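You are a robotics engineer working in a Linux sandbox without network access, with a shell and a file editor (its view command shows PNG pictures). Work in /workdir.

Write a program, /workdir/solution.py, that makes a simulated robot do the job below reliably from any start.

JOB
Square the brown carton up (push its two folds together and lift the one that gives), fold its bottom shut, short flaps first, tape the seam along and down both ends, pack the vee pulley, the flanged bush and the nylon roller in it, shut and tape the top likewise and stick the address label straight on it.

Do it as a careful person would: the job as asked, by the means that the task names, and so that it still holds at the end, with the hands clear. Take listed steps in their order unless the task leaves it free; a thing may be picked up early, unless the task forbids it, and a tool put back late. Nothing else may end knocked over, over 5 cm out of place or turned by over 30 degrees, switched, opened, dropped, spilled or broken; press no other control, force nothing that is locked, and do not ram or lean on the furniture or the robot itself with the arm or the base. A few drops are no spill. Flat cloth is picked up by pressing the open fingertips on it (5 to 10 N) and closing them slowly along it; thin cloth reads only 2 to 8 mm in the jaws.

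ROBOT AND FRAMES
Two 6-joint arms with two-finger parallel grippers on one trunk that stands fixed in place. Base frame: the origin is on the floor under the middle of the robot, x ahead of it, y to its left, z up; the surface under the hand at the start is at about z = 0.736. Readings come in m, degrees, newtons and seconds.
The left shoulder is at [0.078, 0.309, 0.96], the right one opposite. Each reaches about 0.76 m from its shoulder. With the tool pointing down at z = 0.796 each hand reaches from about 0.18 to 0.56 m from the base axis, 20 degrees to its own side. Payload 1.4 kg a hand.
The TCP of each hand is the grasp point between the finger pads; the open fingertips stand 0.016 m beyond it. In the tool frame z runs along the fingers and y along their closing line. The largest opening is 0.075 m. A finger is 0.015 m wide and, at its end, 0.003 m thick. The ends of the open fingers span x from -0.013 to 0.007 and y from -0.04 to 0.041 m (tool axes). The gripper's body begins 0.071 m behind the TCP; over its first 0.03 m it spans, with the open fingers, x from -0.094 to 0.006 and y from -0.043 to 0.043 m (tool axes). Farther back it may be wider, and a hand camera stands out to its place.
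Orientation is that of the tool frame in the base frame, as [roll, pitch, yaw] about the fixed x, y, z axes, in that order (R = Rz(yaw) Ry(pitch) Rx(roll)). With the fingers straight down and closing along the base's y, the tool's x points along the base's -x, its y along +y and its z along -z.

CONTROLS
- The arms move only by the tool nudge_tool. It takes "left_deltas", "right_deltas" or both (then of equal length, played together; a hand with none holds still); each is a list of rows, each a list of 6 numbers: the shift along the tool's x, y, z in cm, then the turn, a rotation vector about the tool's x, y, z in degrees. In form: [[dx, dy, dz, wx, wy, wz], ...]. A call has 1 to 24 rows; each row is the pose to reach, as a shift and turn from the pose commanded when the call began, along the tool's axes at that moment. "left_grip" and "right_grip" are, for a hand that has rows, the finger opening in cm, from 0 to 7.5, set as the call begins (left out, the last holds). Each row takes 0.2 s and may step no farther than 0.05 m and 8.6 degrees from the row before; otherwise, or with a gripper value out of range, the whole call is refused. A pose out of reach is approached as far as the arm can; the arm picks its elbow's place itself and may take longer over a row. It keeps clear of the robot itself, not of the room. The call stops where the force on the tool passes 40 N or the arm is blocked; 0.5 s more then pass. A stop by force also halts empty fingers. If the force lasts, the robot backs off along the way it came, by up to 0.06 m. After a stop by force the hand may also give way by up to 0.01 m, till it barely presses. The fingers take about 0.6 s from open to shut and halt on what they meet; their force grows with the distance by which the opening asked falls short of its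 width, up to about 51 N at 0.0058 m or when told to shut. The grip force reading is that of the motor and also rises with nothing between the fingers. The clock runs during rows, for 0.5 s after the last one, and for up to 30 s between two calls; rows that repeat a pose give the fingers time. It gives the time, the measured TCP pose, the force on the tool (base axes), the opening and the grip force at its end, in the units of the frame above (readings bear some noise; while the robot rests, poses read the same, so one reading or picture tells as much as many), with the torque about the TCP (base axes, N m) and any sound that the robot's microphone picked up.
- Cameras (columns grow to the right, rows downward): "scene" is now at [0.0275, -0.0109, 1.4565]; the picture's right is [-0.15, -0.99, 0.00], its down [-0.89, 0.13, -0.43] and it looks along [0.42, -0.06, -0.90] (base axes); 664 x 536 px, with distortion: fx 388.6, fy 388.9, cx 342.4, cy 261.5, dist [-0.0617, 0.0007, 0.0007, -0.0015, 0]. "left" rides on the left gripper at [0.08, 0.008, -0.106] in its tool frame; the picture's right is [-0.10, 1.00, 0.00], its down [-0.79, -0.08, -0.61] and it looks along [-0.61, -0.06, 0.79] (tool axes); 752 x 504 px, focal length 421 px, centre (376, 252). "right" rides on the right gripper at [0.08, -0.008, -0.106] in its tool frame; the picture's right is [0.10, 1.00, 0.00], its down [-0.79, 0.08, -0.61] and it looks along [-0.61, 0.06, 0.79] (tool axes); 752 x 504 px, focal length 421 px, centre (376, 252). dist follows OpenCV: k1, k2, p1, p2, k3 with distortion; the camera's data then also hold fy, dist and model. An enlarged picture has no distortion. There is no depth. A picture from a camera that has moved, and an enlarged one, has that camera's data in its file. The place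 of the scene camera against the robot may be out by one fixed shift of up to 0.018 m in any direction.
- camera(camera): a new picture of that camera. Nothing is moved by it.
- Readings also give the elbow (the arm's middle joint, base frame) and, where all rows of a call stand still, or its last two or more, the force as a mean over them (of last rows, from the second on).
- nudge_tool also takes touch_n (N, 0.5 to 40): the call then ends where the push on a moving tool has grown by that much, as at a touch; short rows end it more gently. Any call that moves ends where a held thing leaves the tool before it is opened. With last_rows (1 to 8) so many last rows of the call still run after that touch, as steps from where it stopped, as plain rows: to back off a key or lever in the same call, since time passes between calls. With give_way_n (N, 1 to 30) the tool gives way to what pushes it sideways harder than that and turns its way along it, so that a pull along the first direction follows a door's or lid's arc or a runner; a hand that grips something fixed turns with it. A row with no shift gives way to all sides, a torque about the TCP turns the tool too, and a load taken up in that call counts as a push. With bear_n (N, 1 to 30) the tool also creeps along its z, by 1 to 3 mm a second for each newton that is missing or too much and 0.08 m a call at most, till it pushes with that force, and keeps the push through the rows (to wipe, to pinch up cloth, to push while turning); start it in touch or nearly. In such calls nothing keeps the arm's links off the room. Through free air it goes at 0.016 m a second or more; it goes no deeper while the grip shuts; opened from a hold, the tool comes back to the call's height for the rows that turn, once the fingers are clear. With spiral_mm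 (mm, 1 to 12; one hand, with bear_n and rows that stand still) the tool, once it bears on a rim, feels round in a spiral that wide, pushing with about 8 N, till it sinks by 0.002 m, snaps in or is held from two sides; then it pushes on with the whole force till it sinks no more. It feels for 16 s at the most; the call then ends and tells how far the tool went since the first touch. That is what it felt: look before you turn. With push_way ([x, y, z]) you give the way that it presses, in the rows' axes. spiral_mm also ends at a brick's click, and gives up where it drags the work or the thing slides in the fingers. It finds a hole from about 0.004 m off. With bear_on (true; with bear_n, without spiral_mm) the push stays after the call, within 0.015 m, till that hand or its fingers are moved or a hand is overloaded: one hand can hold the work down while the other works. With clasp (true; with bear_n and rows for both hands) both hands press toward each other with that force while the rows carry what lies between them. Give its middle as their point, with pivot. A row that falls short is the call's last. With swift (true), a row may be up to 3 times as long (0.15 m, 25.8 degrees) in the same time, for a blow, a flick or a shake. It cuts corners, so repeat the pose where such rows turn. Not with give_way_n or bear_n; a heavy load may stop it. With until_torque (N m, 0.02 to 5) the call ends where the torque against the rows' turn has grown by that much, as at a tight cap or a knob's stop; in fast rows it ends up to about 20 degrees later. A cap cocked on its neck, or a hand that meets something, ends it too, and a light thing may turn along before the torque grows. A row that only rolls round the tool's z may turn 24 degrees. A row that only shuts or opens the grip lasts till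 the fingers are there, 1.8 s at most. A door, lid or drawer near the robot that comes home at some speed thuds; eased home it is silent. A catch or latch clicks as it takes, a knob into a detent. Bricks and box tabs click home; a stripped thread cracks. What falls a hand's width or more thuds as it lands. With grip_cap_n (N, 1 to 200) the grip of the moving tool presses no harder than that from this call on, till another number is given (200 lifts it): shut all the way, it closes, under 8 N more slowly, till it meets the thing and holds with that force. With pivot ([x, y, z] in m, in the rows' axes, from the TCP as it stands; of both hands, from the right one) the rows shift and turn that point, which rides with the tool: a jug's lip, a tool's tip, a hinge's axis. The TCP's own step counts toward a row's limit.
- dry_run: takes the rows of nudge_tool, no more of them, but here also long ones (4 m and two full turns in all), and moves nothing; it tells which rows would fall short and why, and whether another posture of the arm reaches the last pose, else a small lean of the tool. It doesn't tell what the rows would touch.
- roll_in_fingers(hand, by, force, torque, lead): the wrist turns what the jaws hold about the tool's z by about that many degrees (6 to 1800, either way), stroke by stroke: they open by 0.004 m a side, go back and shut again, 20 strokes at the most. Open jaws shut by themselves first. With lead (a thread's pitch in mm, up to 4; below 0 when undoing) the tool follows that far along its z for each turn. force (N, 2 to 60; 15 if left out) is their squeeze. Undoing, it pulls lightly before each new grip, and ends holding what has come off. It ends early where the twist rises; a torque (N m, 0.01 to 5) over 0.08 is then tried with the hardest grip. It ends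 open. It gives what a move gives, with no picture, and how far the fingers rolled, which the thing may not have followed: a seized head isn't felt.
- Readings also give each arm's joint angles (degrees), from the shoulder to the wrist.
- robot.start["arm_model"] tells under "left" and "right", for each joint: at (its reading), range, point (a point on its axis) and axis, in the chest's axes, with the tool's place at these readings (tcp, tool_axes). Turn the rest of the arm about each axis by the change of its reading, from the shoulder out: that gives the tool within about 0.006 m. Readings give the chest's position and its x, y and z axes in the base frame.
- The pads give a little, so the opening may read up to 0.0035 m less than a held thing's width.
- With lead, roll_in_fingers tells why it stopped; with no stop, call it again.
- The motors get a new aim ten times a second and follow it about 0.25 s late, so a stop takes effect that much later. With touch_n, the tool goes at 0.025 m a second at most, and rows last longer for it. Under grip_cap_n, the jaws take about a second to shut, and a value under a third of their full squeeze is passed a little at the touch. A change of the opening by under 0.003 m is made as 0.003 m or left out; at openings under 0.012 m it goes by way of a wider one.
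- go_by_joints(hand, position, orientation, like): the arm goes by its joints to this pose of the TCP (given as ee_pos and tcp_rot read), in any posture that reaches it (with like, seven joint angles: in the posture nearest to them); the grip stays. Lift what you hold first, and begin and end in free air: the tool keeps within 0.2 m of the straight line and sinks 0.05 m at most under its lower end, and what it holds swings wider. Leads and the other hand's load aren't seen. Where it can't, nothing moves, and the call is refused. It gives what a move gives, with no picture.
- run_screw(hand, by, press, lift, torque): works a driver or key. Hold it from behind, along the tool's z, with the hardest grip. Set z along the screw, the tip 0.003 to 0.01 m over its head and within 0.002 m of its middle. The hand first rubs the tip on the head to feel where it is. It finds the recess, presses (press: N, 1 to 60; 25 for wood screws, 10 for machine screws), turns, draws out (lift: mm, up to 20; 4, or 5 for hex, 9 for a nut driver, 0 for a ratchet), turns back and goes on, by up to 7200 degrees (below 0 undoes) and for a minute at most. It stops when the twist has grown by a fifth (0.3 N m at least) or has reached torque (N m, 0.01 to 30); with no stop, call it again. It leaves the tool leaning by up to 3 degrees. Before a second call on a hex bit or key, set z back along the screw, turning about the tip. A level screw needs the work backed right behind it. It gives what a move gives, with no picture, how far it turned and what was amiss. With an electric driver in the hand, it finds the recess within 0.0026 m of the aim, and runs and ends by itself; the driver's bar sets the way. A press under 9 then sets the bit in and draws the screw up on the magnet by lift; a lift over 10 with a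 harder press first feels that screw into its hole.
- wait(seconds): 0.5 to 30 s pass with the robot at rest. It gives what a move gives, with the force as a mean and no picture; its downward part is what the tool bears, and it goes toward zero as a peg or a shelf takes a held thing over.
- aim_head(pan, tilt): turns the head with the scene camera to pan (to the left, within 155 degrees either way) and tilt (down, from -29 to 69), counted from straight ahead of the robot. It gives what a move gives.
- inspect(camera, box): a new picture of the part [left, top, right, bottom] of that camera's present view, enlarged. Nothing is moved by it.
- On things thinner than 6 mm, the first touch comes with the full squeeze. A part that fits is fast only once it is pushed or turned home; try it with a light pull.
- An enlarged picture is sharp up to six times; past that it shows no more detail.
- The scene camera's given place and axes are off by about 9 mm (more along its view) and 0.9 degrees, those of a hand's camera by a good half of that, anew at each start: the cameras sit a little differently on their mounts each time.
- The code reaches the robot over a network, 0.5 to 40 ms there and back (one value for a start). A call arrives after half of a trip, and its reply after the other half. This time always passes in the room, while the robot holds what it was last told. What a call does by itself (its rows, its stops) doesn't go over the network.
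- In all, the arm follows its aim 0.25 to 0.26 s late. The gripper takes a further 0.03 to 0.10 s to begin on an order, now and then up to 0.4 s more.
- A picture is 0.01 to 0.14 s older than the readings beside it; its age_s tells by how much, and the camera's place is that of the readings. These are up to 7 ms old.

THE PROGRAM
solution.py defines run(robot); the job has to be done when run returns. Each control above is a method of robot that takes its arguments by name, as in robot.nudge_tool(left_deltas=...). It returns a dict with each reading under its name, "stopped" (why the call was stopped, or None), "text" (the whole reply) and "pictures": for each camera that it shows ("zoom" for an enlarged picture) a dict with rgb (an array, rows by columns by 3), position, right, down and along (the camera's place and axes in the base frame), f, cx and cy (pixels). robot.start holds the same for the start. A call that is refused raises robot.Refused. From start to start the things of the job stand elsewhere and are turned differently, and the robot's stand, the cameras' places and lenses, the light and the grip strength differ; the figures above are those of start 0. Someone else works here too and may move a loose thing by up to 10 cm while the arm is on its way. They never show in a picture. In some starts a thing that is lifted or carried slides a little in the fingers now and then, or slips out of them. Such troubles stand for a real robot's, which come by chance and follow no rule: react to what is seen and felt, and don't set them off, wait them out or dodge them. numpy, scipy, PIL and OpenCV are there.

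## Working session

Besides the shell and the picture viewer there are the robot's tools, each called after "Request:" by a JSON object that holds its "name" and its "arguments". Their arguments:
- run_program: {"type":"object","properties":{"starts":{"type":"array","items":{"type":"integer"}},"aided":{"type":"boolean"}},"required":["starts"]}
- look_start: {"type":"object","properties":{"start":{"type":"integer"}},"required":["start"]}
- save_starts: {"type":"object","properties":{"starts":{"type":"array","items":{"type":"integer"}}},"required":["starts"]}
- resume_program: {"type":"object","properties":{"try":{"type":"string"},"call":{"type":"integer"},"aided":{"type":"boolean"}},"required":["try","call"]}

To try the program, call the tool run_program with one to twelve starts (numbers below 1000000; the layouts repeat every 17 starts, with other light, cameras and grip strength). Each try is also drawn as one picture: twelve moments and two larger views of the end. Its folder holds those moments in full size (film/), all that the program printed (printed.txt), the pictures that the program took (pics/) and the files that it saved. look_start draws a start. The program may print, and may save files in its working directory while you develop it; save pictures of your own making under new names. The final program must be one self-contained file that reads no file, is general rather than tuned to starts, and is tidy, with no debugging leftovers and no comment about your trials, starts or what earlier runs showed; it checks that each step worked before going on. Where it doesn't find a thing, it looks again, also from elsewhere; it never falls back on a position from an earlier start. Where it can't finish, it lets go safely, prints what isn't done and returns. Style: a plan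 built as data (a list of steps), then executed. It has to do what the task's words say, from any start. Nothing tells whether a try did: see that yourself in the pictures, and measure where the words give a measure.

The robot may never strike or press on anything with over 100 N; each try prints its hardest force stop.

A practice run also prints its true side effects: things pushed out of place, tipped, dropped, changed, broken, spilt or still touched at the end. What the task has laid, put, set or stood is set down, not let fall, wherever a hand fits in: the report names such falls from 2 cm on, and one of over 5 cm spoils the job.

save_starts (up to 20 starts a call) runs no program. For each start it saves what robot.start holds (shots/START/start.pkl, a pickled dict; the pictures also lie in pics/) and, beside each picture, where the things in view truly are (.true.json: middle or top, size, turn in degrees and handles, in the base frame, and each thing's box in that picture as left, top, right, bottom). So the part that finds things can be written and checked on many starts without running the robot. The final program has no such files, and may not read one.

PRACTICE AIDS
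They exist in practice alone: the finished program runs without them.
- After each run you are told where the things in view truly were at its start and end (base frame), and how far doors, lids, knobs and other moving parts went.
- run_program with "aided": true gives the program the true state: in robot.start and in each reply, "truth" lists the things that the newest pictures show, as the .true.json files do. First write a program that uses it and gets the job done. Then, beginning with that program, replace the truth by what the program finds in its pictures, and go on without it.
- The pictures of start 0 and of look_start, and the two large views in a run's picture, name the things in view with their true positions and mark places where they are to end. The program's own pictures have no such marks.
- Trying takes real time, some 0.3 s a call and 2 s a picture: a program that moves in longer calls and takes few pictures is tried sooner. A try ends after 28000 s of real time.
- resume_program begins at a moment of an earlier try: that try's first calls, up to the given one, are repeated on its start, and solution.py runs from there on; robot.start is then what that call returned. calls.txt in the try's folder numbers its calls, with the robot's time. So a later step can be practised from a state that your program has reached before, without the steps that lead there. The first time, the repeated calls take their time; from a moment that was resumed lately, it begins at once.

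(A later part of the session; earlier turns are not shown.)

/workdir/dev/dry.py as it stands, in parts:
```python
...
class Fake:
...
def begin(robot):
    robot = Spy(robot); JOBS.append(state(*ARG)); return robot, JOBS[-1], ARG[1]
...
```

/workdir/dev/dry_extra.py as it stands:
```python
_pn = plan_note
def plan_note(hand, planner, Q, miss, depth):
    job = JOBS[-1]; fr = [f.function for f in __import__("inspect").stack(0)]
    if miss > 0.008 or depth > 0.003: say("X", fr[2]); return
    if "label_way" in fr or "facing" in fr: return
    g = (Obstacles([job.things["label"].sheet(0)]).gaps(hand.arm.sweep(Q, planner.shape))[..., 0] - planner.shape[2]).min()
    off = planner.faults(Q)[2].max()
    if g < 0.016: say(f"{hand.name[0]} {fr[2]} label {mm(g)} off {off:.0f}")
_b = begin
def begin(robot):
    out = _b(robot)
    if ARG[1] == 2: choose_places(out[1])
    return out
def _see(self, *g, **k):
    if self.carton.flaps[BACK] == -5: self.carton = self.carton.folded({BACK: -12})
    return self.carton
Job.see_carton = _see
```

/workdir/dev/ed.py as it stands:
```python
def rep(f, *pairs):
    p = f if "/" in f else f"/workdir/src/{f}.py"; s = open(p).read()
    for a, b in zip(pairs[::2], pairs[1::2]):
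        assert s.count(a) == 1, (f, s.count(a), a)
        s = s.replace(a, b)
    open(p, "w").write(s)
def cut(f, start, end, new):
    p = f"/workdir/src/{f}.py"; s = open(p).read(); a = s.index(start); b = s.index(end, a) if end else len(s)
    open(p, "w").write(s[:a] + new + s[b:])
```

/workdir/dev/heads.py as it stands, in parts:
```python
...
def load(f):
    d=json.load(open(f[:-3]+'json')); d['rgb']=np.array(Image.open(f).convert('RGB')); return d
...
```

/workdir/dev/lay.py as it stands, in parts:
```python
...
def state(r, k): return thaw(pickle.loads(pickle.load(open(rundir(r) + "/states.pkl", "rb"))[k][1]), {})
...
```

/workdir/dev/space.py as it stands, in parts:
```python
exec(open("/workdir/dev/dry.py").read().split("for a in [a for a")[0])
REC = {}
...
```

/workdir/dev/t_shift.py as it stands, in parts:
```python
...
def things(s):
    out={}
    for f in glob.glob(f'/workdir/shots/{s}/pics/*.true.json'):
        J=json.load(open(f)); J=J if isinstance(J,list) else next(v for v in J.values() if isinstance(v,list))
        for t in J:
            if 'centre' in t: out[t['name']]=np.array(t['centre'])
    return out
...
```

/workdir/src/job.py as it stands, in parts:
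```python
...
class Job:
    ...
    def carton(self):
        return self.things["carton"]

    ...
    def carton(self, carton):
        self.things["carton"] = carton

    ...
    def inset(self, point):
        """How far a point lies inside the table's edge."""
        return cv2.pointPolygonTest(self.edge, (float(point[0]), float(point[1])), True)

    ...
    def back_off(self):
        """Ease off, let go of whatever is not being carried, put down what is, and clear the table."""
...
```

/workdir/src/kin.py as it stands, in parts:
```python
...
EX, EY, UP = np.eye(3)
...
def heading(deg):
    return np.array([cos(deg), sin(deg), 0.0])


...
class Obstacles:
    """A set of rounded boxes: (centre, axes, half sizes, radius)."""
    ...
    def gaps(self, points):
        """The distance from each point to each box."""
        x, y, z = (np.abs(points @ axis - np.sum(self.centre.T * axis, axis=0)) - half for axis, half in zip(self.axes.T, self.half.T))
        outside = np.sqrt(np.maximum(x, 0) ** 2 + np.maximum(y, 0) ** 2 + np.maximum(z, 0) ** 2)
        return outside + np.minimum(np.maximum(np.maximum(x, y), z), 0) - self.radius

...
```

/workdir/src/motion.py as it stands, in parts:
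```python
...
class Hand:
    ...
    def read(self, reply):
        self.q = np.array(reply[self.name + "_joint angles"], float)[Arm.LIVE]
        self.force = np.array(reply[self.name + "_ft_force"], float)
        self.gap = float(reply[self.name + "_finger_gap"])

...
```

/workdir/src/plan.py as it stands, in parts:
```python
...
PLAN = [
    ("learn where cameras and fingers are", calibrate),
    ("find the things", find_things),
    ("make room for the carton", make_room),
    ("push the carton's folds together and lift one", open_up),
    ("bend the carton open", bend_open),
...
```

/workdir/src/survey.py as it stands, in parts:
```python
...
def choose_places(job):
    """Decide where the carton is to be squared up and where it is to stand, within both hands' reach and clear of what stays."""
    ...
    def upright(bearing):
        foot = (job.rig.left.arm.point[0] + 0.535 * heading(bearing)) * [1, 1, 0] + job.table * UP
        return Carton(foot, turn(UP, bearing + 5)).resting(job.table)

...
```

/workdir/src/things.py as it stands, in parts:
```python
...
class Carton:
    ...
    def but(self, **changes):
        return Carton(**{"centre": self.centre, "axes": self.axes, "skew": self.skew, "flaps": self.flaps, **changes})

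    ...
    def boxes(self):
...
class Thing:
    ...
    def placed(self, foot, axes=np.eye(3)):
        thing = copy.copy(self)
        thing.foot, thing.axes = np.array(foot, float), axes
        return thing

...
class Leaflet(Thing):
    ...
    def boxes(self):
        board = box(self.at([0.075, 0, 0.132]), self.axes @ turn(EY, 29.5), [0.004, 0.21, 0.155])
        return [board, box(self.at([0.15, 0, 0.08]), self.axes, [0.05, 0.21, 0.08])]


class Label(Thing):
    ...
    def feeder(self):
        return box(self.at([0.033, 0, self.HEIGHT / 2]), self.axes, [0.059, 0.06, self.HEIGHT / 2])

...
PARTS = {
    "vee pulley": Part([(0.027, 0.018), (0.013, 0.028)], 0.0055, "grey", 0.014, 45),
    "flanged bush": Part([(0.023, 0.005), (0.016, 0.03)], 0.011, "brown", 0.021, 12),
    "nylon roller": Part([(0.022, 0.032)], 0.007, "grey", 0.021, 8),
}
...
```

```bash
cd /workdir; cat dev/dry.py; cat dev/pt.py; ls runs/123_start3009/pics | grep png | sort -n | tr '\n' ' ' | sed 's/.png//g' | cut -c300-
```

```text
#!/usr/bin/env python3
"""dry.py RUN_START:STEP ... : kinematic stand-in from that step on"""
exec(open("/workdir/dev/lay.py").read())
DRY = True
os.makedirs("/tmp/dry", exist_ok=True); os.chdir("/tmp/dry")
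D0 = pickle.load(open("/workdir/shots/6/start.pkl", "rb")); JOBS = []
class Fake:
    class Refused(Exception): pass
    start = {k: v for k, v in D0.items() if k != "truth"}; t = 0; close = 1
    def __getattr__(self, name):
        def call(**kw):
            job = JOBS[-1]; rig = job.rig; o = {k: v for k, v in self.start.items() if k in STD}; o.update(stopped=None, pictures={})
            if name == "nudge_tool": self.t += 0.5 + 0.2 * max(len(kw.get(h + "_deltas", [])) for h in ("left", "right"))
            if name == "wait": self.t += kw["seconds"]
            o["clock"] = self.t; rig.heard = "snap"; fr = [f.function for f in __import__("inspect").stack(0)]
            for h in rig.hands:
                if h.opening > 0: h.fake = h.opening
                elif h.name + "_grip" in kw:
                    near = min((np.linalg.norm(h.place() - t.foot), t.width) for t in [t for t in job.things.values() if isinstance(t, Part)] + [PARTS["vee pulley"]])
                    h.fake = 0.022 if "take_gun" in fr else near[1] if "pick" in fr else 0.002
                o[h.name + "_joint angles"] = np.insert(h.aim, 2, 0); o[h.name + "_finger_gap"] = getattr(h, "fake", OPEN)
            d = rig.between(rig.left.aim, rig.right.aim)
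            if d < 0.03: say("ARMS CLOSE", mm(d), fr[3:6])
            return o
        return call
def begin(robot):
    robot = Spy(robot); JOBS.append(state(*ARG)); return robot, JOBS[-1], ARG[1]
Job.see_carton = lambda self, *g, **k: self.carton
Job.see_gun = lambda self, *a, **k: self.things["gun"]
Job.see_label = lambda self, *a, **k: self.things["label"]
Hand.lags = lambda *a: False
Job.see_part = Job.spot_part = lambda self, name, *a, **k: self.things[name]
spot_flat_carton = lambda job: job.carton
Eyes.sight = lambda *a, **k: (None, None, None); hub_shown = lambda *a: 1; roller_drift = lambda *a: 0
check_label = check_label_held = taped = lambda *a: True
PLAN.pop()
st = gun_note = part_note = lambda *a, **k: None
if os.path.exists("/workdir/dev/dry_extra.py"): exec(open("/workdir/dev/dry_extra.py").read())
for a in [a for a in sys.argv[1:] if ":" in a]:
    ARG = a.split(":")[0], int(a.split(":")[1]); LOG.clear(); t = time.time(); f = Fake(); run(f)
    print(a, f"sim {f.t:.0f} cpu {time.time() - t:.0f}", " | ".join(l.split(" ", 1)[1] if "==" not in l else "#" + l.split()[2] for l in LOG if "gap 0" not in l and "touch" not in l and "seated" not in l))
"""pt.py RUN_START cols scale names... -> my/a.png from a final run's pics/"""
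import sys,glob
from PIL import Image,ImageDraw
n,_,st=sys.argv[1].partition('_'); run=sorted(glob.glob(f'/workdir/runs/{int(n):03d}_start{st}'))[0]
cols=int(sys.argv[2]);sc=float(sys.argv[3]); sel=[glob.glob(f'{run}/pics/{int(a):03d}_*.png')[0] for a in sys.argv[4:]]
ims=[Image.open(f).convert('RGB') for f in sel]
w=int(max(i.size[0] for i in ims)*sc);h=int(max(i.size[1] for i in ims)*sc)
W=Image.new('RGB',(w*min(cols,len(ims)),h*((len(ims)+cols-1)//cols)))
for j,(f,im) in enumerate(zip(sel,ims)):
    im=im.resize((int(im.size[0]*sc),int(im.size[1]*sc)),Image.LANCZOS)
    d=ImageDraw.Draw(im);d.rectangle([0,0,62,12],fill='black');d.text((1,0),f.split('/')[-1][:-4],fill='yellow')
    W.paste(im,((j%cols)*w,(j//cols)*h))
W.save('/workdir/my/a.png')
scene 104_scene 106_zoom 108_zoom 110_zoom 112_zoom 114_zoom 117_zoom 120_left 135_zoom 137_zoom 142_left 157_zoom 159_zoom 164_left 178_zoom 181_zoom 183_zoom 191_zoom 211_zoom 222_zoom 237_zoom 239_zoom 255_zoom 257_zoom 259_zoom 272_zoom 274_zoom 300_zoom 302_zoom 311_zoom 330_zoom 332_zoom 341_zoom 360_zoom 362_zoom 364_zoom 375_zoom 377_zoom 388_right 390_zoom 397_zoom 402_zoom 421_zoom 423_zoom 427_right 431_zoom 439_zoom 448_zoom 450_zoom 459_zoom 462_zoom 477_zoom 480_zoom 482_zoom 485_left 498_zoom 502_zoom 504_zoom 508_left 522_zoom 526_zoom 528_zoom 532_left 545_zoom 549_left 563_zoom 565_zoom 567_zoom 569_zoom 573_left 587_zoom 589_zoom 591_zoom 593_zoom 597_left 610_zoom 612_zoom 614_zoom 636_zoom 638_zoom 647_zoom 667_zoom 669_zoom 677_zoom 696_zoom 698_zoom 700_zoom 710_zoom 712_zoom 722_right 724_zoom 732_zoom 737_zoom 755_zoom 757_zoom 760_right 765_zoom 767_zoom 779_zoom 781_zoom 783_zoom 791_zoom 798_zoom 801_zoom 817_zoom 819_zoom 
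```

```bash
cd /workdir; python dev/pt.py 123_3009 4 0.5 104 178 480 482 502 526 545 563 && ls runs/123_start3009/pics/104*
```

```text
runs/123_start3009/pics/104_scene.json
runs/123_start3009/pics/104_scene.png
```

View /workdir/my/a.png

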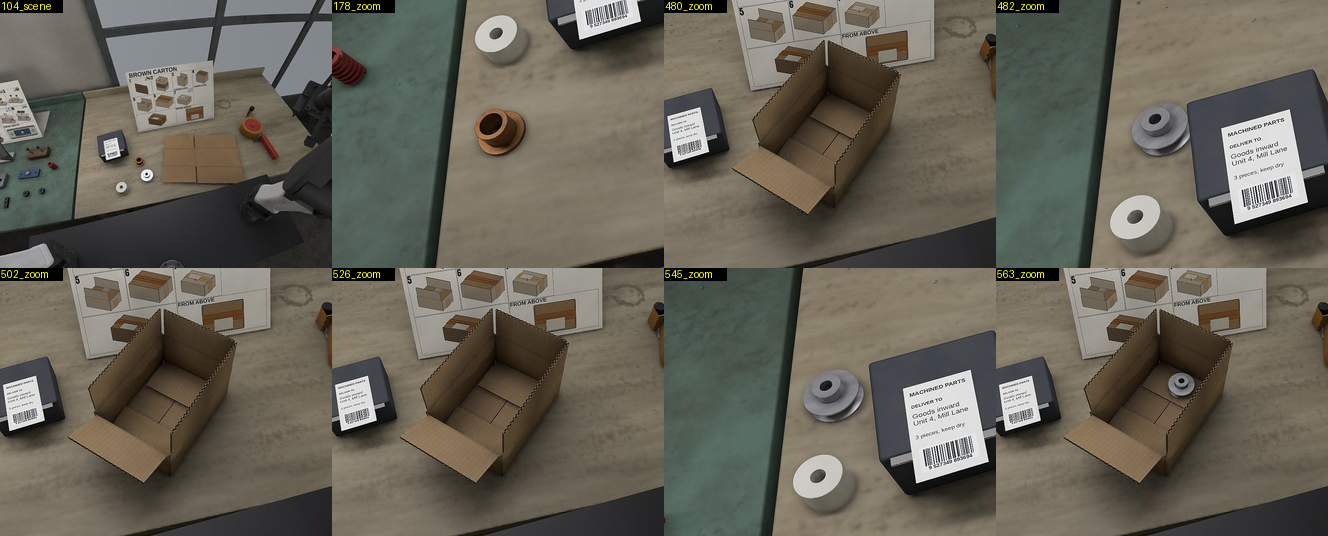

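```bash
cd /workdir && grep -n "    def plan" -A48 src/motion.py; cat dev/all.txt; grep -n "def state" -A12 dev/lay.py; grep -n "class Label" -A28 src/things.py; grep -n "def first_that_works" -A12 src/*.py
```

```text
165:    def plan(self, hand, goals, boxes, gap=None, seed=None, tips=False, within=180, **options):
166-        """Aims for the joints at which the hand meets the goals, within so many degrees, and pushes with their forces."""
167-        planner = Planner(hand.arm, hand.arm.shape(hand.opening if gap is None else gap, hand.load, tips), goals, boxes, **options)
168-        Q = planner.solve(seed)[0]
169-        miss, depth, askew = planner.faults(Q)
170-        plan_note(hand, planner, Q, miss.max(), depth.max())  #D
171-        if miss.max() > 0.008 or depth.max() > 0.003 or np.any(askew > within):
172-            raise Failed(f"the {hand.name} hand has no room or no reach")
173-        return np.array([hand.pushing(q, goal.force, goal.local) + hand.pushing(q, *hand.burden) - q for q, goal in zip(Q, goals)])
174-
175-    def shifted(self, hand, *shifts):
176-        """Joint angles that take the hand from where it is by these shifts, keeping its attitude as far as it can."""
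177-        p, R = hand.arm.fk(hand.q)
178-        goals = [Goal(p + shift, oriented(R, 0.5), local=TCP, weight=1.0) for shift in shifts]
179-        return [hand.pushing(q, *hand.burden) for q in Planner(hand.arm, hand.arm.shape(0), goals, [STAND]).solve(hand.q)[0]]
180-
181-    def routes(self, targets, boxes, gaps):
182-        """Ways for the hands to go one after the other, in the order given."""
183-        at, ways = {h: h.q for h in (self.left, self.right)}, {}
184-        for hand, q in targets.items():
185-            other = self.other(hand)
186-            shape = hand.arm.shape(gaps.get(hand, hand.opening), hand.load)
187-            routers = (Router(hand.arm, shape, boxes + other.balls(at[other], 0.01), hand.q, q, margin) for margin in (0.03, 0.012))
188-            ways[hand] = next(filter(None, map(Router.solve, routers)), None)
189-            if ways[hand] is None:
190-                return None
191-            at[hand] = q
192-        return ways
193-
194-    def travel(self, targets, boxes, grips=None):
195-        """Take the hands through free air to the given joint angles; fingers shut on setting off and open on arriving."""
196-        closing = {h: gap for h, gap in (grips or {}).items() if gap < h.opening}
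197-        opening = {h: gap for h, gap in (grips or {}).items() if gap > h.opening}
198-        ways = self.routes(targets, boxes, closing)
199-        if ways is None and len(targets) > 1:
200-            ways = self.routes(dict(reversed(targets.items())), boxes, closing)
201-        if ways is None:
202-            raise Failed("no free way for the arm")
203-        turns = [ways]
204-        if len(ways) > 1 and min(self.between(*qs) for qs in zip(*map(self.tracks(ways, 0.03, 8).get, (self.left, self.right)))) < 0.04:
205-            turns = [{hand: way} for hand, way in ways.items()]
206-        for moving in turns:
207-            self.follow(moving, step=0.04, swing=7.0, grips=closing)
208-        if any(hand.lags() for hand in targets):
209-            self.wait(1)
210-        for hand in filter(Hand.lags, targets):
211-            self.settle(hand)
212-            raise Failed("an arm has not arrived")
213-        if opening:
85_17 84_1 84_2 84_3 84_4 84_5 86_23 86_24 86_25 68_9 68_10 83_11 79_12 82_13 84_14 83_15 83_16
17:def state(r, k): return thaw(pickle.loads(pickle.load(open(rundir(r) + "/states.pkl", "rb"))[k][1]), {})
18-def logof(r): return pickle.load(open(rundir(r) + "/log.pkl", "rb"))
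19-def pic(r, n):
20-    f = glob.glob(rundir(r) + f"/p{n:04d}_*.png")[0]
21-    d = json.load(open(f[:-3] + "json")); d["rgb"] = np.array(Image.open(f).convert("RGB")); return d
22-def save(im, name="a"): Image.fromarray(im).save(f"/workdir/my/{name}.png")
23-class Replay:
24-    """Serves one saved picture and the readings before it."""
25-    Refused = Exception
26-    def __init__(self, r, n):
27-        self.r = [x for k, _, _, x in logof(r) if k == n - 1][0]; self.start = self.r; self.p = pic(r, n); self.t = [x for k, _, _, x in logof(r) if k == n][0]
28-    def wait(self, **k): return self.r
29-    def camera(self, camera, **k): return {**self.t, "pictures": {camera: self.p, "zoom": self.p}}
111:class Label(Thing):
112-    """The address label on its feeder; x runs from the label's free end into the feeder."""
113-
114-    LENGTH, WIDTH, HEIGHT = 0.1, 0.062, 0.075
115-
116-    def sheet(self, room=0.012):
117-        """The label, with room round it, as it sticks to whatever touches it."""
118-        return box(self.at(self.HEIGHT * UP), self.axes, [self.LENGTH / 2, self.WIDTH / 2, 0], room)
119-
120-    def feeder(self):
121-        return box(self.at([0.033, 0, self.HEIGHT / 2]), self.axes, [0.059, 0.06, self.HEIGHT / 2])
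122-
123-    def hulls(self):
124-        return [corners(*self.sheet(0))]
125-
126-    def boxes(self):
127-        return [self.sheet(), self.feeder()]
128-
129-
130-class Part(Thing):
131-    """One of the things to pack: a stack of (radius, top), the radius of its bore and its colour.
132-
133-    It is gripped `hold` above its foot by a hand that leans back by `lean`, as its place in the carton asks.
134-    """
135-
136-    PADS, SLACK = np.array([-0.003, 0, 0.006]), 0.005
137-
138-    def __init__(self, stack, bore, colour, hold, lean):
139-        super().__init__(np.zeros(3))
src/motion.py:16:def first_that_works(attempt, choices, trouble):
src/motion.py-17-    for choice in choices:
src/motion.py-18-        try:
src/motion.py-19-            return attempt(*choice)
src/motion.py-20-        except Failed:
src/motion.py-21-            continue
src/motion.py-22-    raise Failed(trouble)
src/motion.py-23-
src/motion.py-24-
src/motion.py-25-class Hand:
src/motion.py-26-    """One arm's readings and what it was last told.
src/motion.py-27-
src/motion.py-28-    `stated` is the arm as the robot believes it to be, `arm` as the cameras show it to be.
```

```bash
cd /workdir && cat dev/dry_extra.py | head -20; python - <<'EOF'
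import glob,os,pickle
best={}
for d in sorted(glob.glob('/workdir/runs/*/states.pkl')):
    n=os.path.basename(os.path.dirname(d)); s=int(n.split('start')[1])
    if int(n[:3])<92: continue
    S=pickle.load(open(d,'rb'))
    if 2 in S and 15 in S: best[(s%17, s in (49,114))]=f"{int(n[:3])}_{s}"
print(' '.join(best[k] for k in sorted(best)), sorted(best))
open('/workdir/dev/all2.txt','w').write(' '.join(best[k] for k in sorted(best)))
EOF
grep -n "def carton_ready" -A22 src/*.py | cut -d- -f3-
```

```text
_pn = plan_note
def plan_note(hand, planner, Q, miss, depth):
    job = JOBS[-1]; fr = [f.function for f in __import__("inspect").stack(0)]
    if miss > 0.008 or depth > 0.003: say("X", fr[2]); return
    if "label_way" in fr or "facing" in fr: return
    g = (Obstacles([job.things["label"].sheet(0)]).gaps(hand.arm.sweep(Q, planner.shape))[..., 0] - planner.shape[2]).min()
    off = planner.faults(Q)[2].max()
    if g < 0.016: say(f"{hand.name[0]} {fr[2]} label {mm(g)} off {off:.0f}")
_b = begin
def begin(robot):
    out = _b(robot)
    if ARG[1] == 2: choose_places(out[1])
    return out
def _see(self, *g, **k):
    if self.carton.flaps[BACK] == -5: self.carton = self.carton.folded({BACK: -12})
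    return self.carton
Job.see_carton = _see
96_34 96_35 96_36 97_37 97_38 97_39 97_40 97_41 97_42 100_43 100_44 100_45 100_46 111_114 100_47 100_48 95_32 105_49 96_33 [(0, False), (1, False), (2, False), (3, False), (4, False), (5, False), (6, False), (7, False), (8, False), (9, False), (10, False), (11, False), (12, False), (12, True), (13, False), (14, False), (15, False), (15, True), (16, False)]
src/turn.py:51:def carton_ready(job, suits=lambda carton: True):
    """Look at the carton and, if it has strayed or does not suit, put it at the work place, turned until it suits with room to spare."""
    goal = next(turned for turned in (job.upright.moved([0, 0, -angle]) for angle in range(90)) if suits(turned.moved([-0.01, 0, 0])))
    job.park()
    carton = job.see_carton()
    strayed = max(np.linalg.norm((carton.centre - goal.centre)[:2]) / 0.025, abs(wrap(seam_of(carton) - seam_of(goal))) / 9)
    if strayed > (0.4 if job.retrying else 1) or not suits(carton):
        clasp(job, goal.centre, seam_of(goal))
    return job.carton


def see_rolled(job):
    """Find the carton that is being turned over. Its outline is much the same however it is rolled, so the tape has to tell."""
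    ends = [(end * Carton.LONG / 2, -depth) for end in (-1, 1) for depth in np.r_[0.01:0.051:0.01, 0.08:0.161:0.02]]
    line = np.array(ends + [(along, 0) for along in np.linspace(-0.09, 0.09, 8)])

    def likeness(carton, view, colours):
        sights = (view.place - carton.rim) @ carton.axes[:, ::2] - line
        seen = np.where(line[:, 1] < 0, sights[:, 0] * line[:, 0], sights[:, 1]) > 0
        tape, due = tape_at(carton, view, colours, line[seen]), line[seen, 1] > -0.06
        say("likeness", brief(carton), tape.astype(int), due.astype(int))  #D
        return tape[due].mean() - tape[~due].mean()
```

```bash
cd /workdir && cat > dev/t_spots.py <<'EOF'
"""t_spots.py SEEDS RUN_START... : make_room and packing on the kinematic stand-in, parts landing some mm off, one part moved"""
import sys; ARGS=sys.argv[1:]; sys.argv=sys.argv[:1]
exec(open("/workdir/dev/dry.py").read())
plan_note=lambda *a: None
_aside=put_aside
def put_aside(job,name):
    N[0]+=1; _aside(job,name); p=job.things[name]; job.things[name]=p.placed(p.foot+[*RNG.normal(0,0.004,2),0])
def shove(job):
    name=list(PARTS)[RNG.integers(3)]; p=job.things[name]
    if name not in job.things: return
    others=Obstacles([b for k,t in job.things.items() if k!=name for b in (t.boxes() if k!='label' else [t.feeder()])])
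    for _ in range(50):
        f=p.foot+RNG.uniform(0.03,0.1)*heading(RNG.uniform(0,360))
        if job.inset(f)>0.03 and others.gaps((f+0.012*UP)[None]).min()>p.radius+0.005: job.things[name]=p.placed(f); return f"{name.split()[1]}{f[:2].round(2)}"
carton_ready=lambda job,*a: job.carton
for r in ARGS[1:]:
    out=[]
    for seed in eval(ARGS[0]):
        ARG=r,2; RNG=np.random.default_rng([seed,int(r.split('_')[1])]); N=[0]; t=time.time(); _,job,_=begin(Fake()); fails=[]; moved=''
        for index in (2,15,16,17):
            if index==15: job.carton=job.upright.but(flaps=np.array([0.,0,0,-60])); job.carton=state(r,15).carton.but(centre=job.upright.centre*[1,1,0]+(job.table+0.05)*UP)
            if seed%3==1 and index==2 or seed%3==2 and index==15: moved=shove(job)
            for k in range(4):
                try: PLAN[index][1](job,*PLAN[index][2:]); break
                except Failed as e: fails.append(f"{index}:{str(e)[4:]}"); job.back_off()
            else: fails=[f"LOST {moved} "+fails[-1]]; break
        out.append(f"{N[0]}a/{time.time()-t:.0f}s"+(' '+str(fails) if fails else ''))
    print(r,' | '.join(out),flush=True)
EOF
cat > dev/spots.sh <<'EOF'
#!/bin/bash
cd /workdir; A=($(cat dev/all2.txt)); export OMP_NUM_THREADS=1 OPENBLAS_NUM_THREADS=1
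python3 dev/t_spots.py "$1" ${A[@]:0:9} > /tmp/s1.txt 2>&1 & python3 dev/t_spots.py "$1" ${A[@]:9} > /tmp/s2.txt 2>&1; wait; cat /tmp/s1.txt /tmp/s2.txt | cut -c1-420
EOF
chmod +x dev/spots.sh; time timeout 570 dev/spots.sh "range(3)"
```

```text
96_34 3a/1s | 3a/1s | 4a/2s
96_35 3a/1s | 3a/1s | 3a/1s
96_36 2a/1s | 1a/1s | 3a/2s
97_37 1a/1s | 1a/1s | 1a/1s
97_38 2a/1s | 2a/1s | 2a/1s
97_39 3a/2s | 3a/2s | 3a/2s
97_40 2a/1s | 2a/1s | 2a/1s
97_41 2a/1s | 2a/1s | 2a/1s
97_42 2a/2s | 2a/2s | 2a/2s
Traceback (most recent call last):
  File "/workdir/dev/t_spots.py", line 3, in <module>
    exec(open("/workdir/dev/dry.py").read())
    ~~~~^^^^^^^^^^^^^^^^^^^^^^^^^^^^^^^^^^^^
  File "<string>", line 3, in <module>
  File "<string>", line 13, in <module>
FileNotFoundError: [Errno 2] No such file or directory: '/workdir/my/a.png'
real	0m31.234s
user	0m30.628s
sys	0m0.793s
```

```bash
cd /workdir && python - <<'EOF'
exec(open('/workdir/dev/ed.py').read())
rep("dev/t_spots.py","fails=[]; moved=''\n","""fails=[]; moved=''
        d=np.r_[RNG.normal(0,0.006,2),RNG.uniform(0.73,0.752)-job.table]; job.table+=d[2]; job.edge=(job.edge+d[:2]).astype(np.float32)
        for k,th in job.things.items(): job.things[k]=th.but(centre=th.centre+d) if k=='carton' else th.placed(th.foot+d)
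        job.gun_home=job.things['gun']; choose_places(job)
""")
EOF
time timeout 570 dev/spots.sh "range(18)"
```

```text
96_34 3a/2s | 3a/2s | 3a/1s | 3a/1s | 3a/2s | 3a/2s | 3a/2s | 3a/2s | 2a/1s | 3a/2s | 2a/2s | 3a/2s | 3a/2s | 3a/1s | 3a/2s | 3a/2s | 2a/1s | 2a/1s
96_35 3a/1s | 3a/1s | 3a/1s | 3a/1s | 3a/1s | 3a/2s | 3a/1s | 3a/1s | 3a/1s | 3a/1s | 4a/12s | 3a/2s | 3a/1s | 3a/1s | 3a/1s | 3a/1s | 3a/1s | 3a/1s
96_36 2a/1s | 2a/1s | 2a/1s | 2a/1s | 2a/1s | 2a/1s | 2a/1s | 2a/1s | 2a/1s | 2a/1s | 3a/1s | 2a/1s | 2a/1s | 2a/2s | 2a/1s | 2a/1s | 2a/1s | 2a/1s
97_37 1a/1s | 1a/1s | 1a/1s | 1a/1s | 1a/1s | 1a/1s | 1a/1s | 1a/3s | 1a/1s | 1a/1s | 1a/1s | 1a/1s | 1a/1s | 1a/1s | 1a/1s | 1a/1s | 1a/1s | 1a/1s
97_38 2a/1s | 2a/2s | 2a/1s | 2a/1s | 2a/1s | 3a/2s | 2a/1s | 2a/1s | 3a/3s | 2a/1s | 2a/1s | 2a/1s | 2a/1s | 2a/1s | 2a/1s | 2a/1s | 2a/1s | 2a/2s
97_39 3a/2s | 3a/2s | 3a/2s | 3a/2s | 3a/2s | 3a/2s | 3a/2s | 3a/2s | 3a/2s | 3a/2s | 3a/2s | 3a/2s | 3a/2s | 3a/2s | 3a/2s | 3a/2s | 3a/6s | 3a/2s
97_40 2a/1s | 2a/1s | 2a/1s | 2a/1s | 2a/1s | 2a/1s | 1a/1s | 1a/1s | 2a/1s | 2a/1s | 3a/1s | 2a/1s | 1a/1s | 2a/1s | 2a/1s | 2a/1s | 2a/1s | 2a/1s
97_41 2a/1s | 1a/1s | 1a/1s | 1a/1s | 1a/1s | 2a/1s | 2a/1s | 2a/1s | 2a/1s | 1a/1s | 2a/1s | 2a/1s | 2a/1s | 1a/2s | 1a/1s | 2a/1s | 1a/1s | 2a/1s
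97_42 2a/1s | 2a/2s | 2a/2s | 2a/2s | 2a/2s | 2a/2s | 2a/1s | 2a/2s | 2a/2s | 2a/2s | 2a/18s | 2a/1s | 2a/2s | 2a/2s | 2a/1s | 2a/1s | 2a/2s | 2a/2s
100_43 2a/1s | 2a/1s | 2a/1s | 2a/1s | 2a/1s | 2a/1s | 2a/1s | 2a/1s | 2a/1s | 2a/1s | 2a/1s | 2a/1s | 2a/1s | 3a/1s | 2a/1s | 2a/1s | 3a/1s | 2a/1s
100_44 3a/1s | 6a/53s ['LOST pulley[ 0.67 -0.06] 15:vee pulley is out of reach'] | 3a/1s | 3a/2s | 3a/1s | 3a/2s | 3a/2s | 3a/2s | 3a/2s | 3a/2s | 3a/1s | 3a/2s | 3a/2s | 3a/2s | 3a/2s | 3a/1s | 3a/1s | 3a/2s
100_45 3a/1s | 3a/2s | 3a/1s | 3a/1s | 3a/2s | 3a/1s | 3a/1s | 3a/1s | 3a/1s | 3a/1s | 3a/1s | 3a/1s | 3a/1s | 2a/1s | 3a/1s | 3a/1s | 3a/1s | 3a/1s
100_46 2a/10s | 2a/7s | 2a/4s | 2a/8s | 1a/14s | 2a/5s | 2a/8s | 1a/12s | 2a/10s | 2a/8s | 2a/4s | 2a/10s | 2a/7s | 2a/1s | 2a/10s | 2a/9s | 2a/5s | 2a/8s
111_114 2a/3s | 2a/3s | 2a/5s | 2a/4s | 2a/4s | 2a/17s | 2a/4s | 2a/10s | 2a/7s | 2a/4s | 2a/1s | 2a/6s | 2a/7s | 2a/3s | 2a/5s | 2a/8s | 2a/4s | 2a/4s
100_47 3a/5s | 3a/6s | 3a/1s | 3a/5s | 3a/2s | 3a/5s | 3a/5s | 3a/2s | 3a/4s | 4a/7s | 4a/7s | 4a/2s | 3a/5s | 3a/2s | 3a/6s | 4a/10s | 3a/6s | 4a/4s
100_48 3a/3s | 3a/2s | 3a/2s | 3a/2s | 3a/2s | 3a/2s | 3a/2s | 3a/1s | 3a/2s | 3a/2s | 3a/2s | 4a/3s | 3a/2s | 3a/1s | 3a/2s | 3a/2s | 3a/1s | 3a/2s
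95_32 2a/1s | 2a/1s | 3a/2s | 2a/1s | 2a/1s | 2a/1s | 2a/1s | 2a/1s | 2a/1s | 2a/1s | 2a/1s | 2a/1s | 2a/1s | 2a/1s | 2a/1s | 2a/1s | 2a/1s | 3a/2s
105_49 2a/1s | 2a/1s | 3a/1s | 3a/1s | 3a/1s | 3a/1s | 3a/1s | 2a/1s | 3a/1s | 3a/1s | 3a/1s | 3a/1s | 3a/1s | 3a/1s | 3a/1s | 3a/1s | 3a/1s | 3a/1s
96_33 1a/1s | 1a/1s | 1a/1s | 1a/1s | 1a/1s | 1a/1s | 1a/1s | 1a/1s | 1a/1s | 1a/1s | 1a/1s | 1a/1s | 1a/1s | 1a/1s | 1a/1s | 1a/1s | 1a/1s | 1a/1s
real	8m59.226s
user	13m4.767s
sys	0m13.868s
```

```bash
cd /workdir && python - <<'EOF'
import json,glob,collections,numpy as np
L=collections.defaultdict(lambda: collections.defaultdict(list))
for d in glob.glob('shots/*'):
    s=int(d.split('/')[1])
    for f in glob.glob(d+'/pics/*.true.json'):
        j=json.load(open(f))
        for t in (j if isinstance(j,list) else j.get('things',j)):
            if t['name']=='address label': L[s%17][tuple(np.round(np.array(t['centre'][:2])/0.02).astype(int))].append((s,t['centre'])); break
        else: continue
        break
for l in sorted(L): print(l,[(v[0][1][:2],len(v),min(x[1][2] for x in v),max(x[1][2] for x in v)) for v in L[l].values()])
EOF
```

```text
0 [([0.454, 0.148], 8, 0.81, 0.821)]
1 [([0.506, 0.164], 8, 0.808, 0.823)]
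2 [([0.642, 0.051], 8, 0.807, 0.817)]
3 [([0.592, 0.098], 8, 0.808, 0.823)]
4 [([0.488, 0.109], 9, 0.805, 0.822)]
5 [([0.592, 0.102], 8, 0.807, 0.825)]
6 [([0.555, 0.074], 8, 0.81, 0.823)]
7 [([0.595, 0.102], 8, 0.806, 0.823)]
8 [([0.515, 0.106], 8, 0.807, 0.825)]
9 [([0.669, 0.163], 8, 0.807, 0.821)]
10 [([0.642, 0.157], 6, 0.812, 0.824), ([0.491, 0.286], 2, 0.807, 0.808)]
11 [([0.643, 0.116], 8, 0.805, 0.824)]
12 [([0.635, 0.121], 7, 0.813, 0.825), ([0.587, 0.068], 1, 0.806, 0.806)]
13 [([0.466, 0.186], 8, 0.807, 0.822)]
14 [([0.487, 0.188], 8, 0.807, 0.824)]
15 [([0.556, 0.063], 6, 0.815, 0.825), ([0.655, 0.068], 2, 0.811, 0.812)]
16 [([0.629, 0.028], 8, 0.809, 0.825)]
```

```bash
cd /workdir && python dev/build.py UNTIL=3
```

```text
(no output)
```

Request:
{"name": "run_program", "arguments": {"starts": [3009], "aided": true}}

```text
start 3009: the program ran to its end; ended at 239 s after 174 calls; force stops 0; side effects: none; picture: runs/125_start3009/film.png
truly, at the start (base frame, m): vee pulley middle [0.318, 0.02, 0.763], turned -1.0 degrees; brown carton inside top [0.32, -0.159, 0.827], turned -105.0 degrees; flanged bush middle [0.392, 0.043, 0.764], turned -118.0 degrees; nylon roller middle [0.286, 0.132, 0.765], turned 162.0 degrees; address label middle [0.454, 0.148, 0.824], turned -85.0 degrees; top nut middle [0.36, 0.481, 0.756], turned 87.0 degrees; brown carton back wall middle [0.321, -0.315, 0.76], turned to 178.0 degrees (shut 90.0, open 0.0); die spring middle [0.463, 0.437, 0.774], turned -93.0 degrees; brown carton back bottom flap middle [0.238, -0.292, 0.76], turned to 0.0 degrees (shut 90.0, open 0.0); brown carton left wall middle [0.369, -0.142, 0.757], turned to 2.0 degrees (shut 90.0, open 0.0); brown carton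 front bottom flap middle [0.278, -0.148, 0.751], turned to 0.0 degrees (shut 90.0, open 0.0); brown carton left bottom flap middle [0.289, -0.12, 0.757], turned to 0.0 degrees (shut 90.0, open 0.0); brown carton back top flap middle [0.404, -0.338, 0.76], turned to 0.0 degrees (shut 90.0, open 0.0); brown carton front top flap middle [0.444, -0.194, 0.751], turned to 0.0 degrees (shut 90.0, open 0.0); brown carton left top flap middle [0.448, -0.164, 0.757], turned to 0.0 degrees (shut 90.0, open 0.0); strip guide middle [0.343, 0.637, 0.754], turned -87.0 degrees
truly, at the end (base frame, m): brown carton middle [0.361, -0.171, 0.751], turned -105.0 degrees; vee pulley middle [0.435, 0.273, 0.763], turned 54.0 degrees; flanged bush middle [0.317, 0.177, 0.764], turned -149.0 degrees; nylon roller middle [0.336, 0.274, 0.765], turned -108.0 degrees; address label middle [0.454, 0.148, 0.824], turned -85.0 degrees; red tape gun middle [0.387, -0.553, 0.778], turned 0.0 degrees; brown carton back wall middle [0.321, -0.315, 0.76], turned to 178.0 degrees (shut 90.0, open 0.0); brown carton back top flap middle [0.404, -0.338, 0.76], turned to 0.0 degrees (shut 90.0, open 0.0); label feeder middle [0.487, 0.151, 0.786], turned -85.0 degrees
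truly, parts that move: brown carton back wall turns from 90 (shut) to 0 (open) degrees: 178 at the start, 178 to 178 on the way, 178 at the end; brown carton back bottom flap turns from 90 (shut) to 0 (open) degrees: 0 at the start, 0 to 0 on the way, 0 at the end; brown carton left wall turns from 90 (shut) to 0 (open) degrees: 2 at the start, 2 to 2 on the way, 2 at the end; brown carton front bottom flap turns from 90 (shut) to 0 (open) degrees: 0 at the start, 0 to 0 on the way, 0 at the end; brown carton left bottom flap turns from 90 (shut) to 0 (open) degrees: 0 at the start, 0 to 0 on the way, 0 at the end; brown carton back top flap turns from 90 (shut) to 0 (open) degrees: 0 at the start, 0 to 0 on the way, 0 at the end; brown carton front top flap turns from 90 (shut) to 0 (open) degrees: 0 at the start, 0 to 0 on the way, 0 at the end; brown carton left top flap turns from 90 (shut) to 0 (open) degrees: 0 at the start, 0 to 0 on the way, 0 at the end
Attempt 1 to make room for the carton did not work: the fingers missed the vee pulley.
```

```bash
cd /workdir && grep -E "aside|see (vee|fla|nyl|label)|places|FAIL" runs/125_start3009/say.txt | cut -c1-120; grep -E "aside|see label|places" runs/096_start34/say.txt | cut -c1-120
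```

```text
87 see label a=0.98 s=0.99 [0.461 0.155 0.745] 6 err [7 7] 0.6
91 see label a=0.96 s=1.00 [0.46  0.154 0.745] 6 err [6 6] 0.6
93 see vee pulley a=0.99 s=0.74 [0.325 0.024 0.745] 0 err [7 4] 0.0
95 see flanged bush a=0.79 s=0.00 [0.4   0.048 0.745] 0 err [8 5] 0.0
97 see nylon roller a=0.99 s=0.71 [0.292 0.135 0.745] 0 err [6 3] 0.0
97 places [ 0.42  -0.21   0.751] [ 0.404 -0.11   0.868] az=-45 nz=0 th=90 [0 0 0 0]
99 see nylon roller a=0.99 s=0.70 [0.291 0.135 0.745] 0 err [5 3] 0.0
99 aside nylon roller left 30 [0.34  0.28  0.745]
102 see nylon roller a=0.98 s=0.34 [0.291 0.134 0.745] 0 err [5 2] 0.0
115 see nylon roller a=0.98 s=0.59 [0.34  0.278 0.745] 0 err [4 4] 0.0
117 see vee pulley a=0.99 s=0.74 [0.324 0.024 0.745] 0 err [6 4] 0.0
117 aside vee pulley left 30 [0.44  0.28  0.745]
121 see vee pulley a=0.93 s=0.46 [0.325 0.023 0.745] 0 err [7 3] 0.0
125 FAILED the fingers missed the vee pulley <- make_room put_aside pick
134 see nylon roller a=0.98 s=0.59 [0.34  0.278 0.745] 0 err [4 4] 0.0
136 see vee pulley a=0.99 s=0.73 [0.269 0.095 0.745] 0 err [5 2] 0.0
136 aside vee pulley left 30 [0.44  0.28  0.745]
140 see vee pulley a=0.84 s=0.39 [0.268 0.095 0.745] 0 err [4 2] 0.0
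153 see vee pulley a=0.97 s=0.67 [0.437 0.278 0.745] 0 err [2 5] 0.0
155 see flanged bush a=0.82 s=0.00 [0.4   0.047 0.745] 0 err [8 4] 0.0
155 aside flanged bush left 30 [0.32  0.18  0.745]
159 see flanged bush a=0.89 s=0.00 [0.4   0.048 0.745] 0 err [8 5] 0.0
172 see flanged bush a=0.83 s=0.00 [0.321 0.181 0.745] 0 err [4 4] -0.0
85 see label a=0.97 s=0.99 [0.46  0.154 0.73 ] 6 err [6 6] 0.9
89 see label a=0.96 s=1.00 [0.459 0.153 0.73 ] 6 err [5 5] 0.7
95 places [ 0.42  -0.21   0.736] [ 0.404 -0.11   0.853] az=-45 nz=0 th=90 [0 0 0 0]
97 aside nylon roller left 30 [0.34 0.28 0.73]
115 aside vee pulley left 30 [0.44 0.28 0.73]
134 aside flanged bush left 30 [0.32 0.18 0.73]
665 see label a=0.96 s=1.00 [0.459 0.153 0.73 ] 5 err [5 5] 0.5
673 aside 15
```

```bash
cd /workdir && cat src/pack.py
```

```text
# ---------------------------------------------------------------- the parts


def part_goal(part, foot, facing, lean, back=0.0):
    """A hand round a part, facing that azimuth and leaning back by that many degrees."""
    tool = turn(UP, facing) @ frame([sin(lean), 0, -cos(lean)], -EX)
    return Goal(foot + part.hold * UP - back * tool[:, 2], oriented(tool, 0.8), [(EY, UP, 2.0)], local=Part.PADS)


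def way_down(job, hand, name, foot, lean):
    """A way for the open hand down onto a part that stands there. The fingers, as they shut, keep well clear of the label."""
    def facing(aside):
        stages, slack = ((min(lean, 25), 0.09), (lean, 0.045), (lean, 0)), [25, 6, 6]
        goals = [part_goal(job.things[name], foot, azimuth(foot - hand.arm.point[0]) + aside, *stage) for stage in stages]
        bare = job.room(*job.things, sunk=0.02) + [job.things["label"].sheet()]
        job.rig.plan(hand, goals, bare, gap=job.things[name].width, within=slack, margin=0.015)
        return job.rig.plan(hand, goals, job.room(name, sunk=0.006), gap=OPEN, tips=True, within=slack, margin=0.006)

    return first_that_works(facing, [(aside,) for aside in sorted(range(-140, 141, 20), key=abs)], f"the {name} is out of reach")


def ease_down(rig, hand, way):
    rig.follow({hand: way[:-1]}, step=0.015)
    rig.follow({hand: way[-1:]}, step=0.007)


def pick(job, hand, name, lean):
    rig, part = job.rig, job.things[name]
    way = way_down(job, hand, name, part.foot, lean)
    job.approach({hand: way}, OPEN)
    if not isinstance(part, Toppled):
        off = job.spot_part(name, part.foot, 0.03, hand).foot - part.foot
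        if np.linalg.norm(off) > 0.015:
            raise Failed(f"the {name} has been moved")
        way = [hand.arm.beside(q, off / 2) for q in way]
    ease_down(rig, hand, way)
    if hand.place(Part.PADS)[2] > part.foot[2] + part.hold + 0.009:
        raise Failed(f"a finger has met something on the way down to the {name}")
    rig.grip(hand, 0, grip_cap_n=40)
    say("gap", hand.gap)  #D
    if abs(hand.gap - part.width) > part.SLACK:
        raise Failed(f"the fingers missed the {name}")
    hand.carry(name, [(*Part.PADS, part.radius)])
    hand.lay_down = lambda: put(job, hand, way)
    rig.follow({hand: way[1::-1]}, step=0.02)


def put(job, hand, way):
    """Lower the part along the way, let it go and come back."""
    rig = job.rig
    job.approach({hand: way})
    if hand.gap < 0.01:
        raise Failed(f"the {hand.holds} has slipped out")
    ease_down(rig, hand, way[1:])
    part_note(job, hand.holds)  #D
    rig.grip(hand, min(OPEN, hand.gap + 0.014))
    part_note(job, hand.holds)  #D
    hand.carry()
    rig.follow({hand: way[-2::-1]}, step=0.02)


def elbow_room(job, points):
    """How far points on the table lie outside the room that the work on the carton takes."""
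    goal = job.upright
    room = [ball(goal.centre - 0.12 * UP, 0.23), ball(goal.centre - 0.12 * UP - 0.17 * goal.u, 0.14)]
    if job.carton.skew < 20:
        room += [box(c.centre, c.axes, [0.18, 0, 0.123], 0.06) for c in (dragged(job.carton, job.flat, share) for share in (0, 0.5, 1))]
    return Obstacles(room).gaps(points).min(axis=-1)


def free_spots(job, name):
    """Spots on the table where a part is out of the way and within the left hand's reach, the best first."""
    spots = Chart(job.table, 0.02, (0.6, 0.24), (0.3, 0)).points.reshape(-1, 3)
    others = Obstacles([b for key, thing in job.things.items() if key not in (name, "carton") for b in thing.boxes()])
    reach = np.linalg.norm((spots - job.rig.left.arm.point[0])[:, :2], axis=1)
    inset = np.array([job.inset(spot) for spot in spots])
    clear = [others.gaps(spots + height * UP).min(axis=1) - 0.06 for height in (0.015, Label.HEIGHT)]
    merit = np.min([elbow_room(job, spots), *clear, 3 * (inset - 0.04), 0.5 - reach, reach - 0.25 - 0.12 * sin(PARTS[name].lean)], axis=0)
    return spots[np.argsort(-np.minimum(merit, 0.005) + 0.02 * inset)[:30]]


def put_aside(job, name):
    """Move a part to a free spot from which it is easily taken again or, if the hand reaches none, a little way into the open."""
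    def at_spot(hand, lean, spot):
        way = way_down(job, hand, name, spot, lean)
        way_down(job, job.rig.left, name, spot, PARTS[name].lean)
        return hand, lean, spot, way

    def by_hand(hand, lean, spots):
        way_down(job, hand, name, job.things[name].foot, lean)
        return first_that_works(at_spot, [(hand, lean, spot) for spot in spots], "no free spot")

    nearby = job.things[name].foot + 0.05 * RING[::3]
    nearby = nearby[Obstacles(job.room(name, sunk=1)).gaps(nearby).min(axis=1) > 0.04]
    choices = [(hand, lean, spots) for spots in (free_spots(job, name), nearby) for hand in job.rig.hands for lean in (30, 45, 10, -32)]
    hand, lean, spot, way = first_that_works(by_hand, choices, f"the {name} is out of reach")
    say("aside", name, hand.name, lean, spot)  #D
    pick(job, hand, name, lean)
    put(job, hand, way)
    job.things[name] = job.things[name].placed(spot)
    job.park()
    job.see_part(name)


def make_room(job):
    """Move the parts out of the carton's way, the nearest first."""
    for name in sorted(PARTS, key=lambda name: np.linalg.norm(job.things[name].foot - job.rig.left.arm.point[0])):
        job.see_part(name)
        for _ in range(2):
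            if elbow_room(job, job.things[name].foot) < -0.01:
                put_aside(job, name)


def packed(job, name):
    """Look for a part, and tell whether it is in the carton. One that was let go in there and shows nowhere else lies in it."""
    def inside(part):
        along, across, _ = (part.foot - job.carton.centre) @ job.carton.axes
        return abs(along) < Carton.LONG / 2 and abs(across) < Carton.SHORT / 2

    try:
        job.see_part(name)
    except Failed:
        if not inside(job.things[name]):
            raise
    return inside(job.things[name])


def pack(job, name, along):
    """Stand a part on the carton's floor, so far along the seam from the middle."""
    hand, carton = job.rig.left, carton_ready(job)
    if not packed(job, name):
        try:
            way_down(job, hand, name, job.things[name].foot, PARTS[name].lean)
        except Failed:
            put_aside(job, name)
        part = job.things[name]
        pick(job, hand, name, part.lean)
        floor = carton.centre - (Carton.TALL / 2 - 0.005) * UP
        stages = [(along - 0.025, 0.2), (along - 0.02, 0.14), (along - 0.008, 0.08), (along, 0.04), (along, 0)]
        goals = [part_goal(part, floor + at * carton.u + height * UP, azimuth(carton.u), part.lean) for at, height in stages]
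        put(job, hand, job.rig.plan(hand, goals, job.room("carton", sunk=0.02), gap=part.width))
        job.things[name] = part.placed(floor + along * carton.u)
        job.park()
        job.see_carton()
        if not packed(job, name):
            raise Failed(f"the {name} is not in the carton")
    del job.things[name]
```

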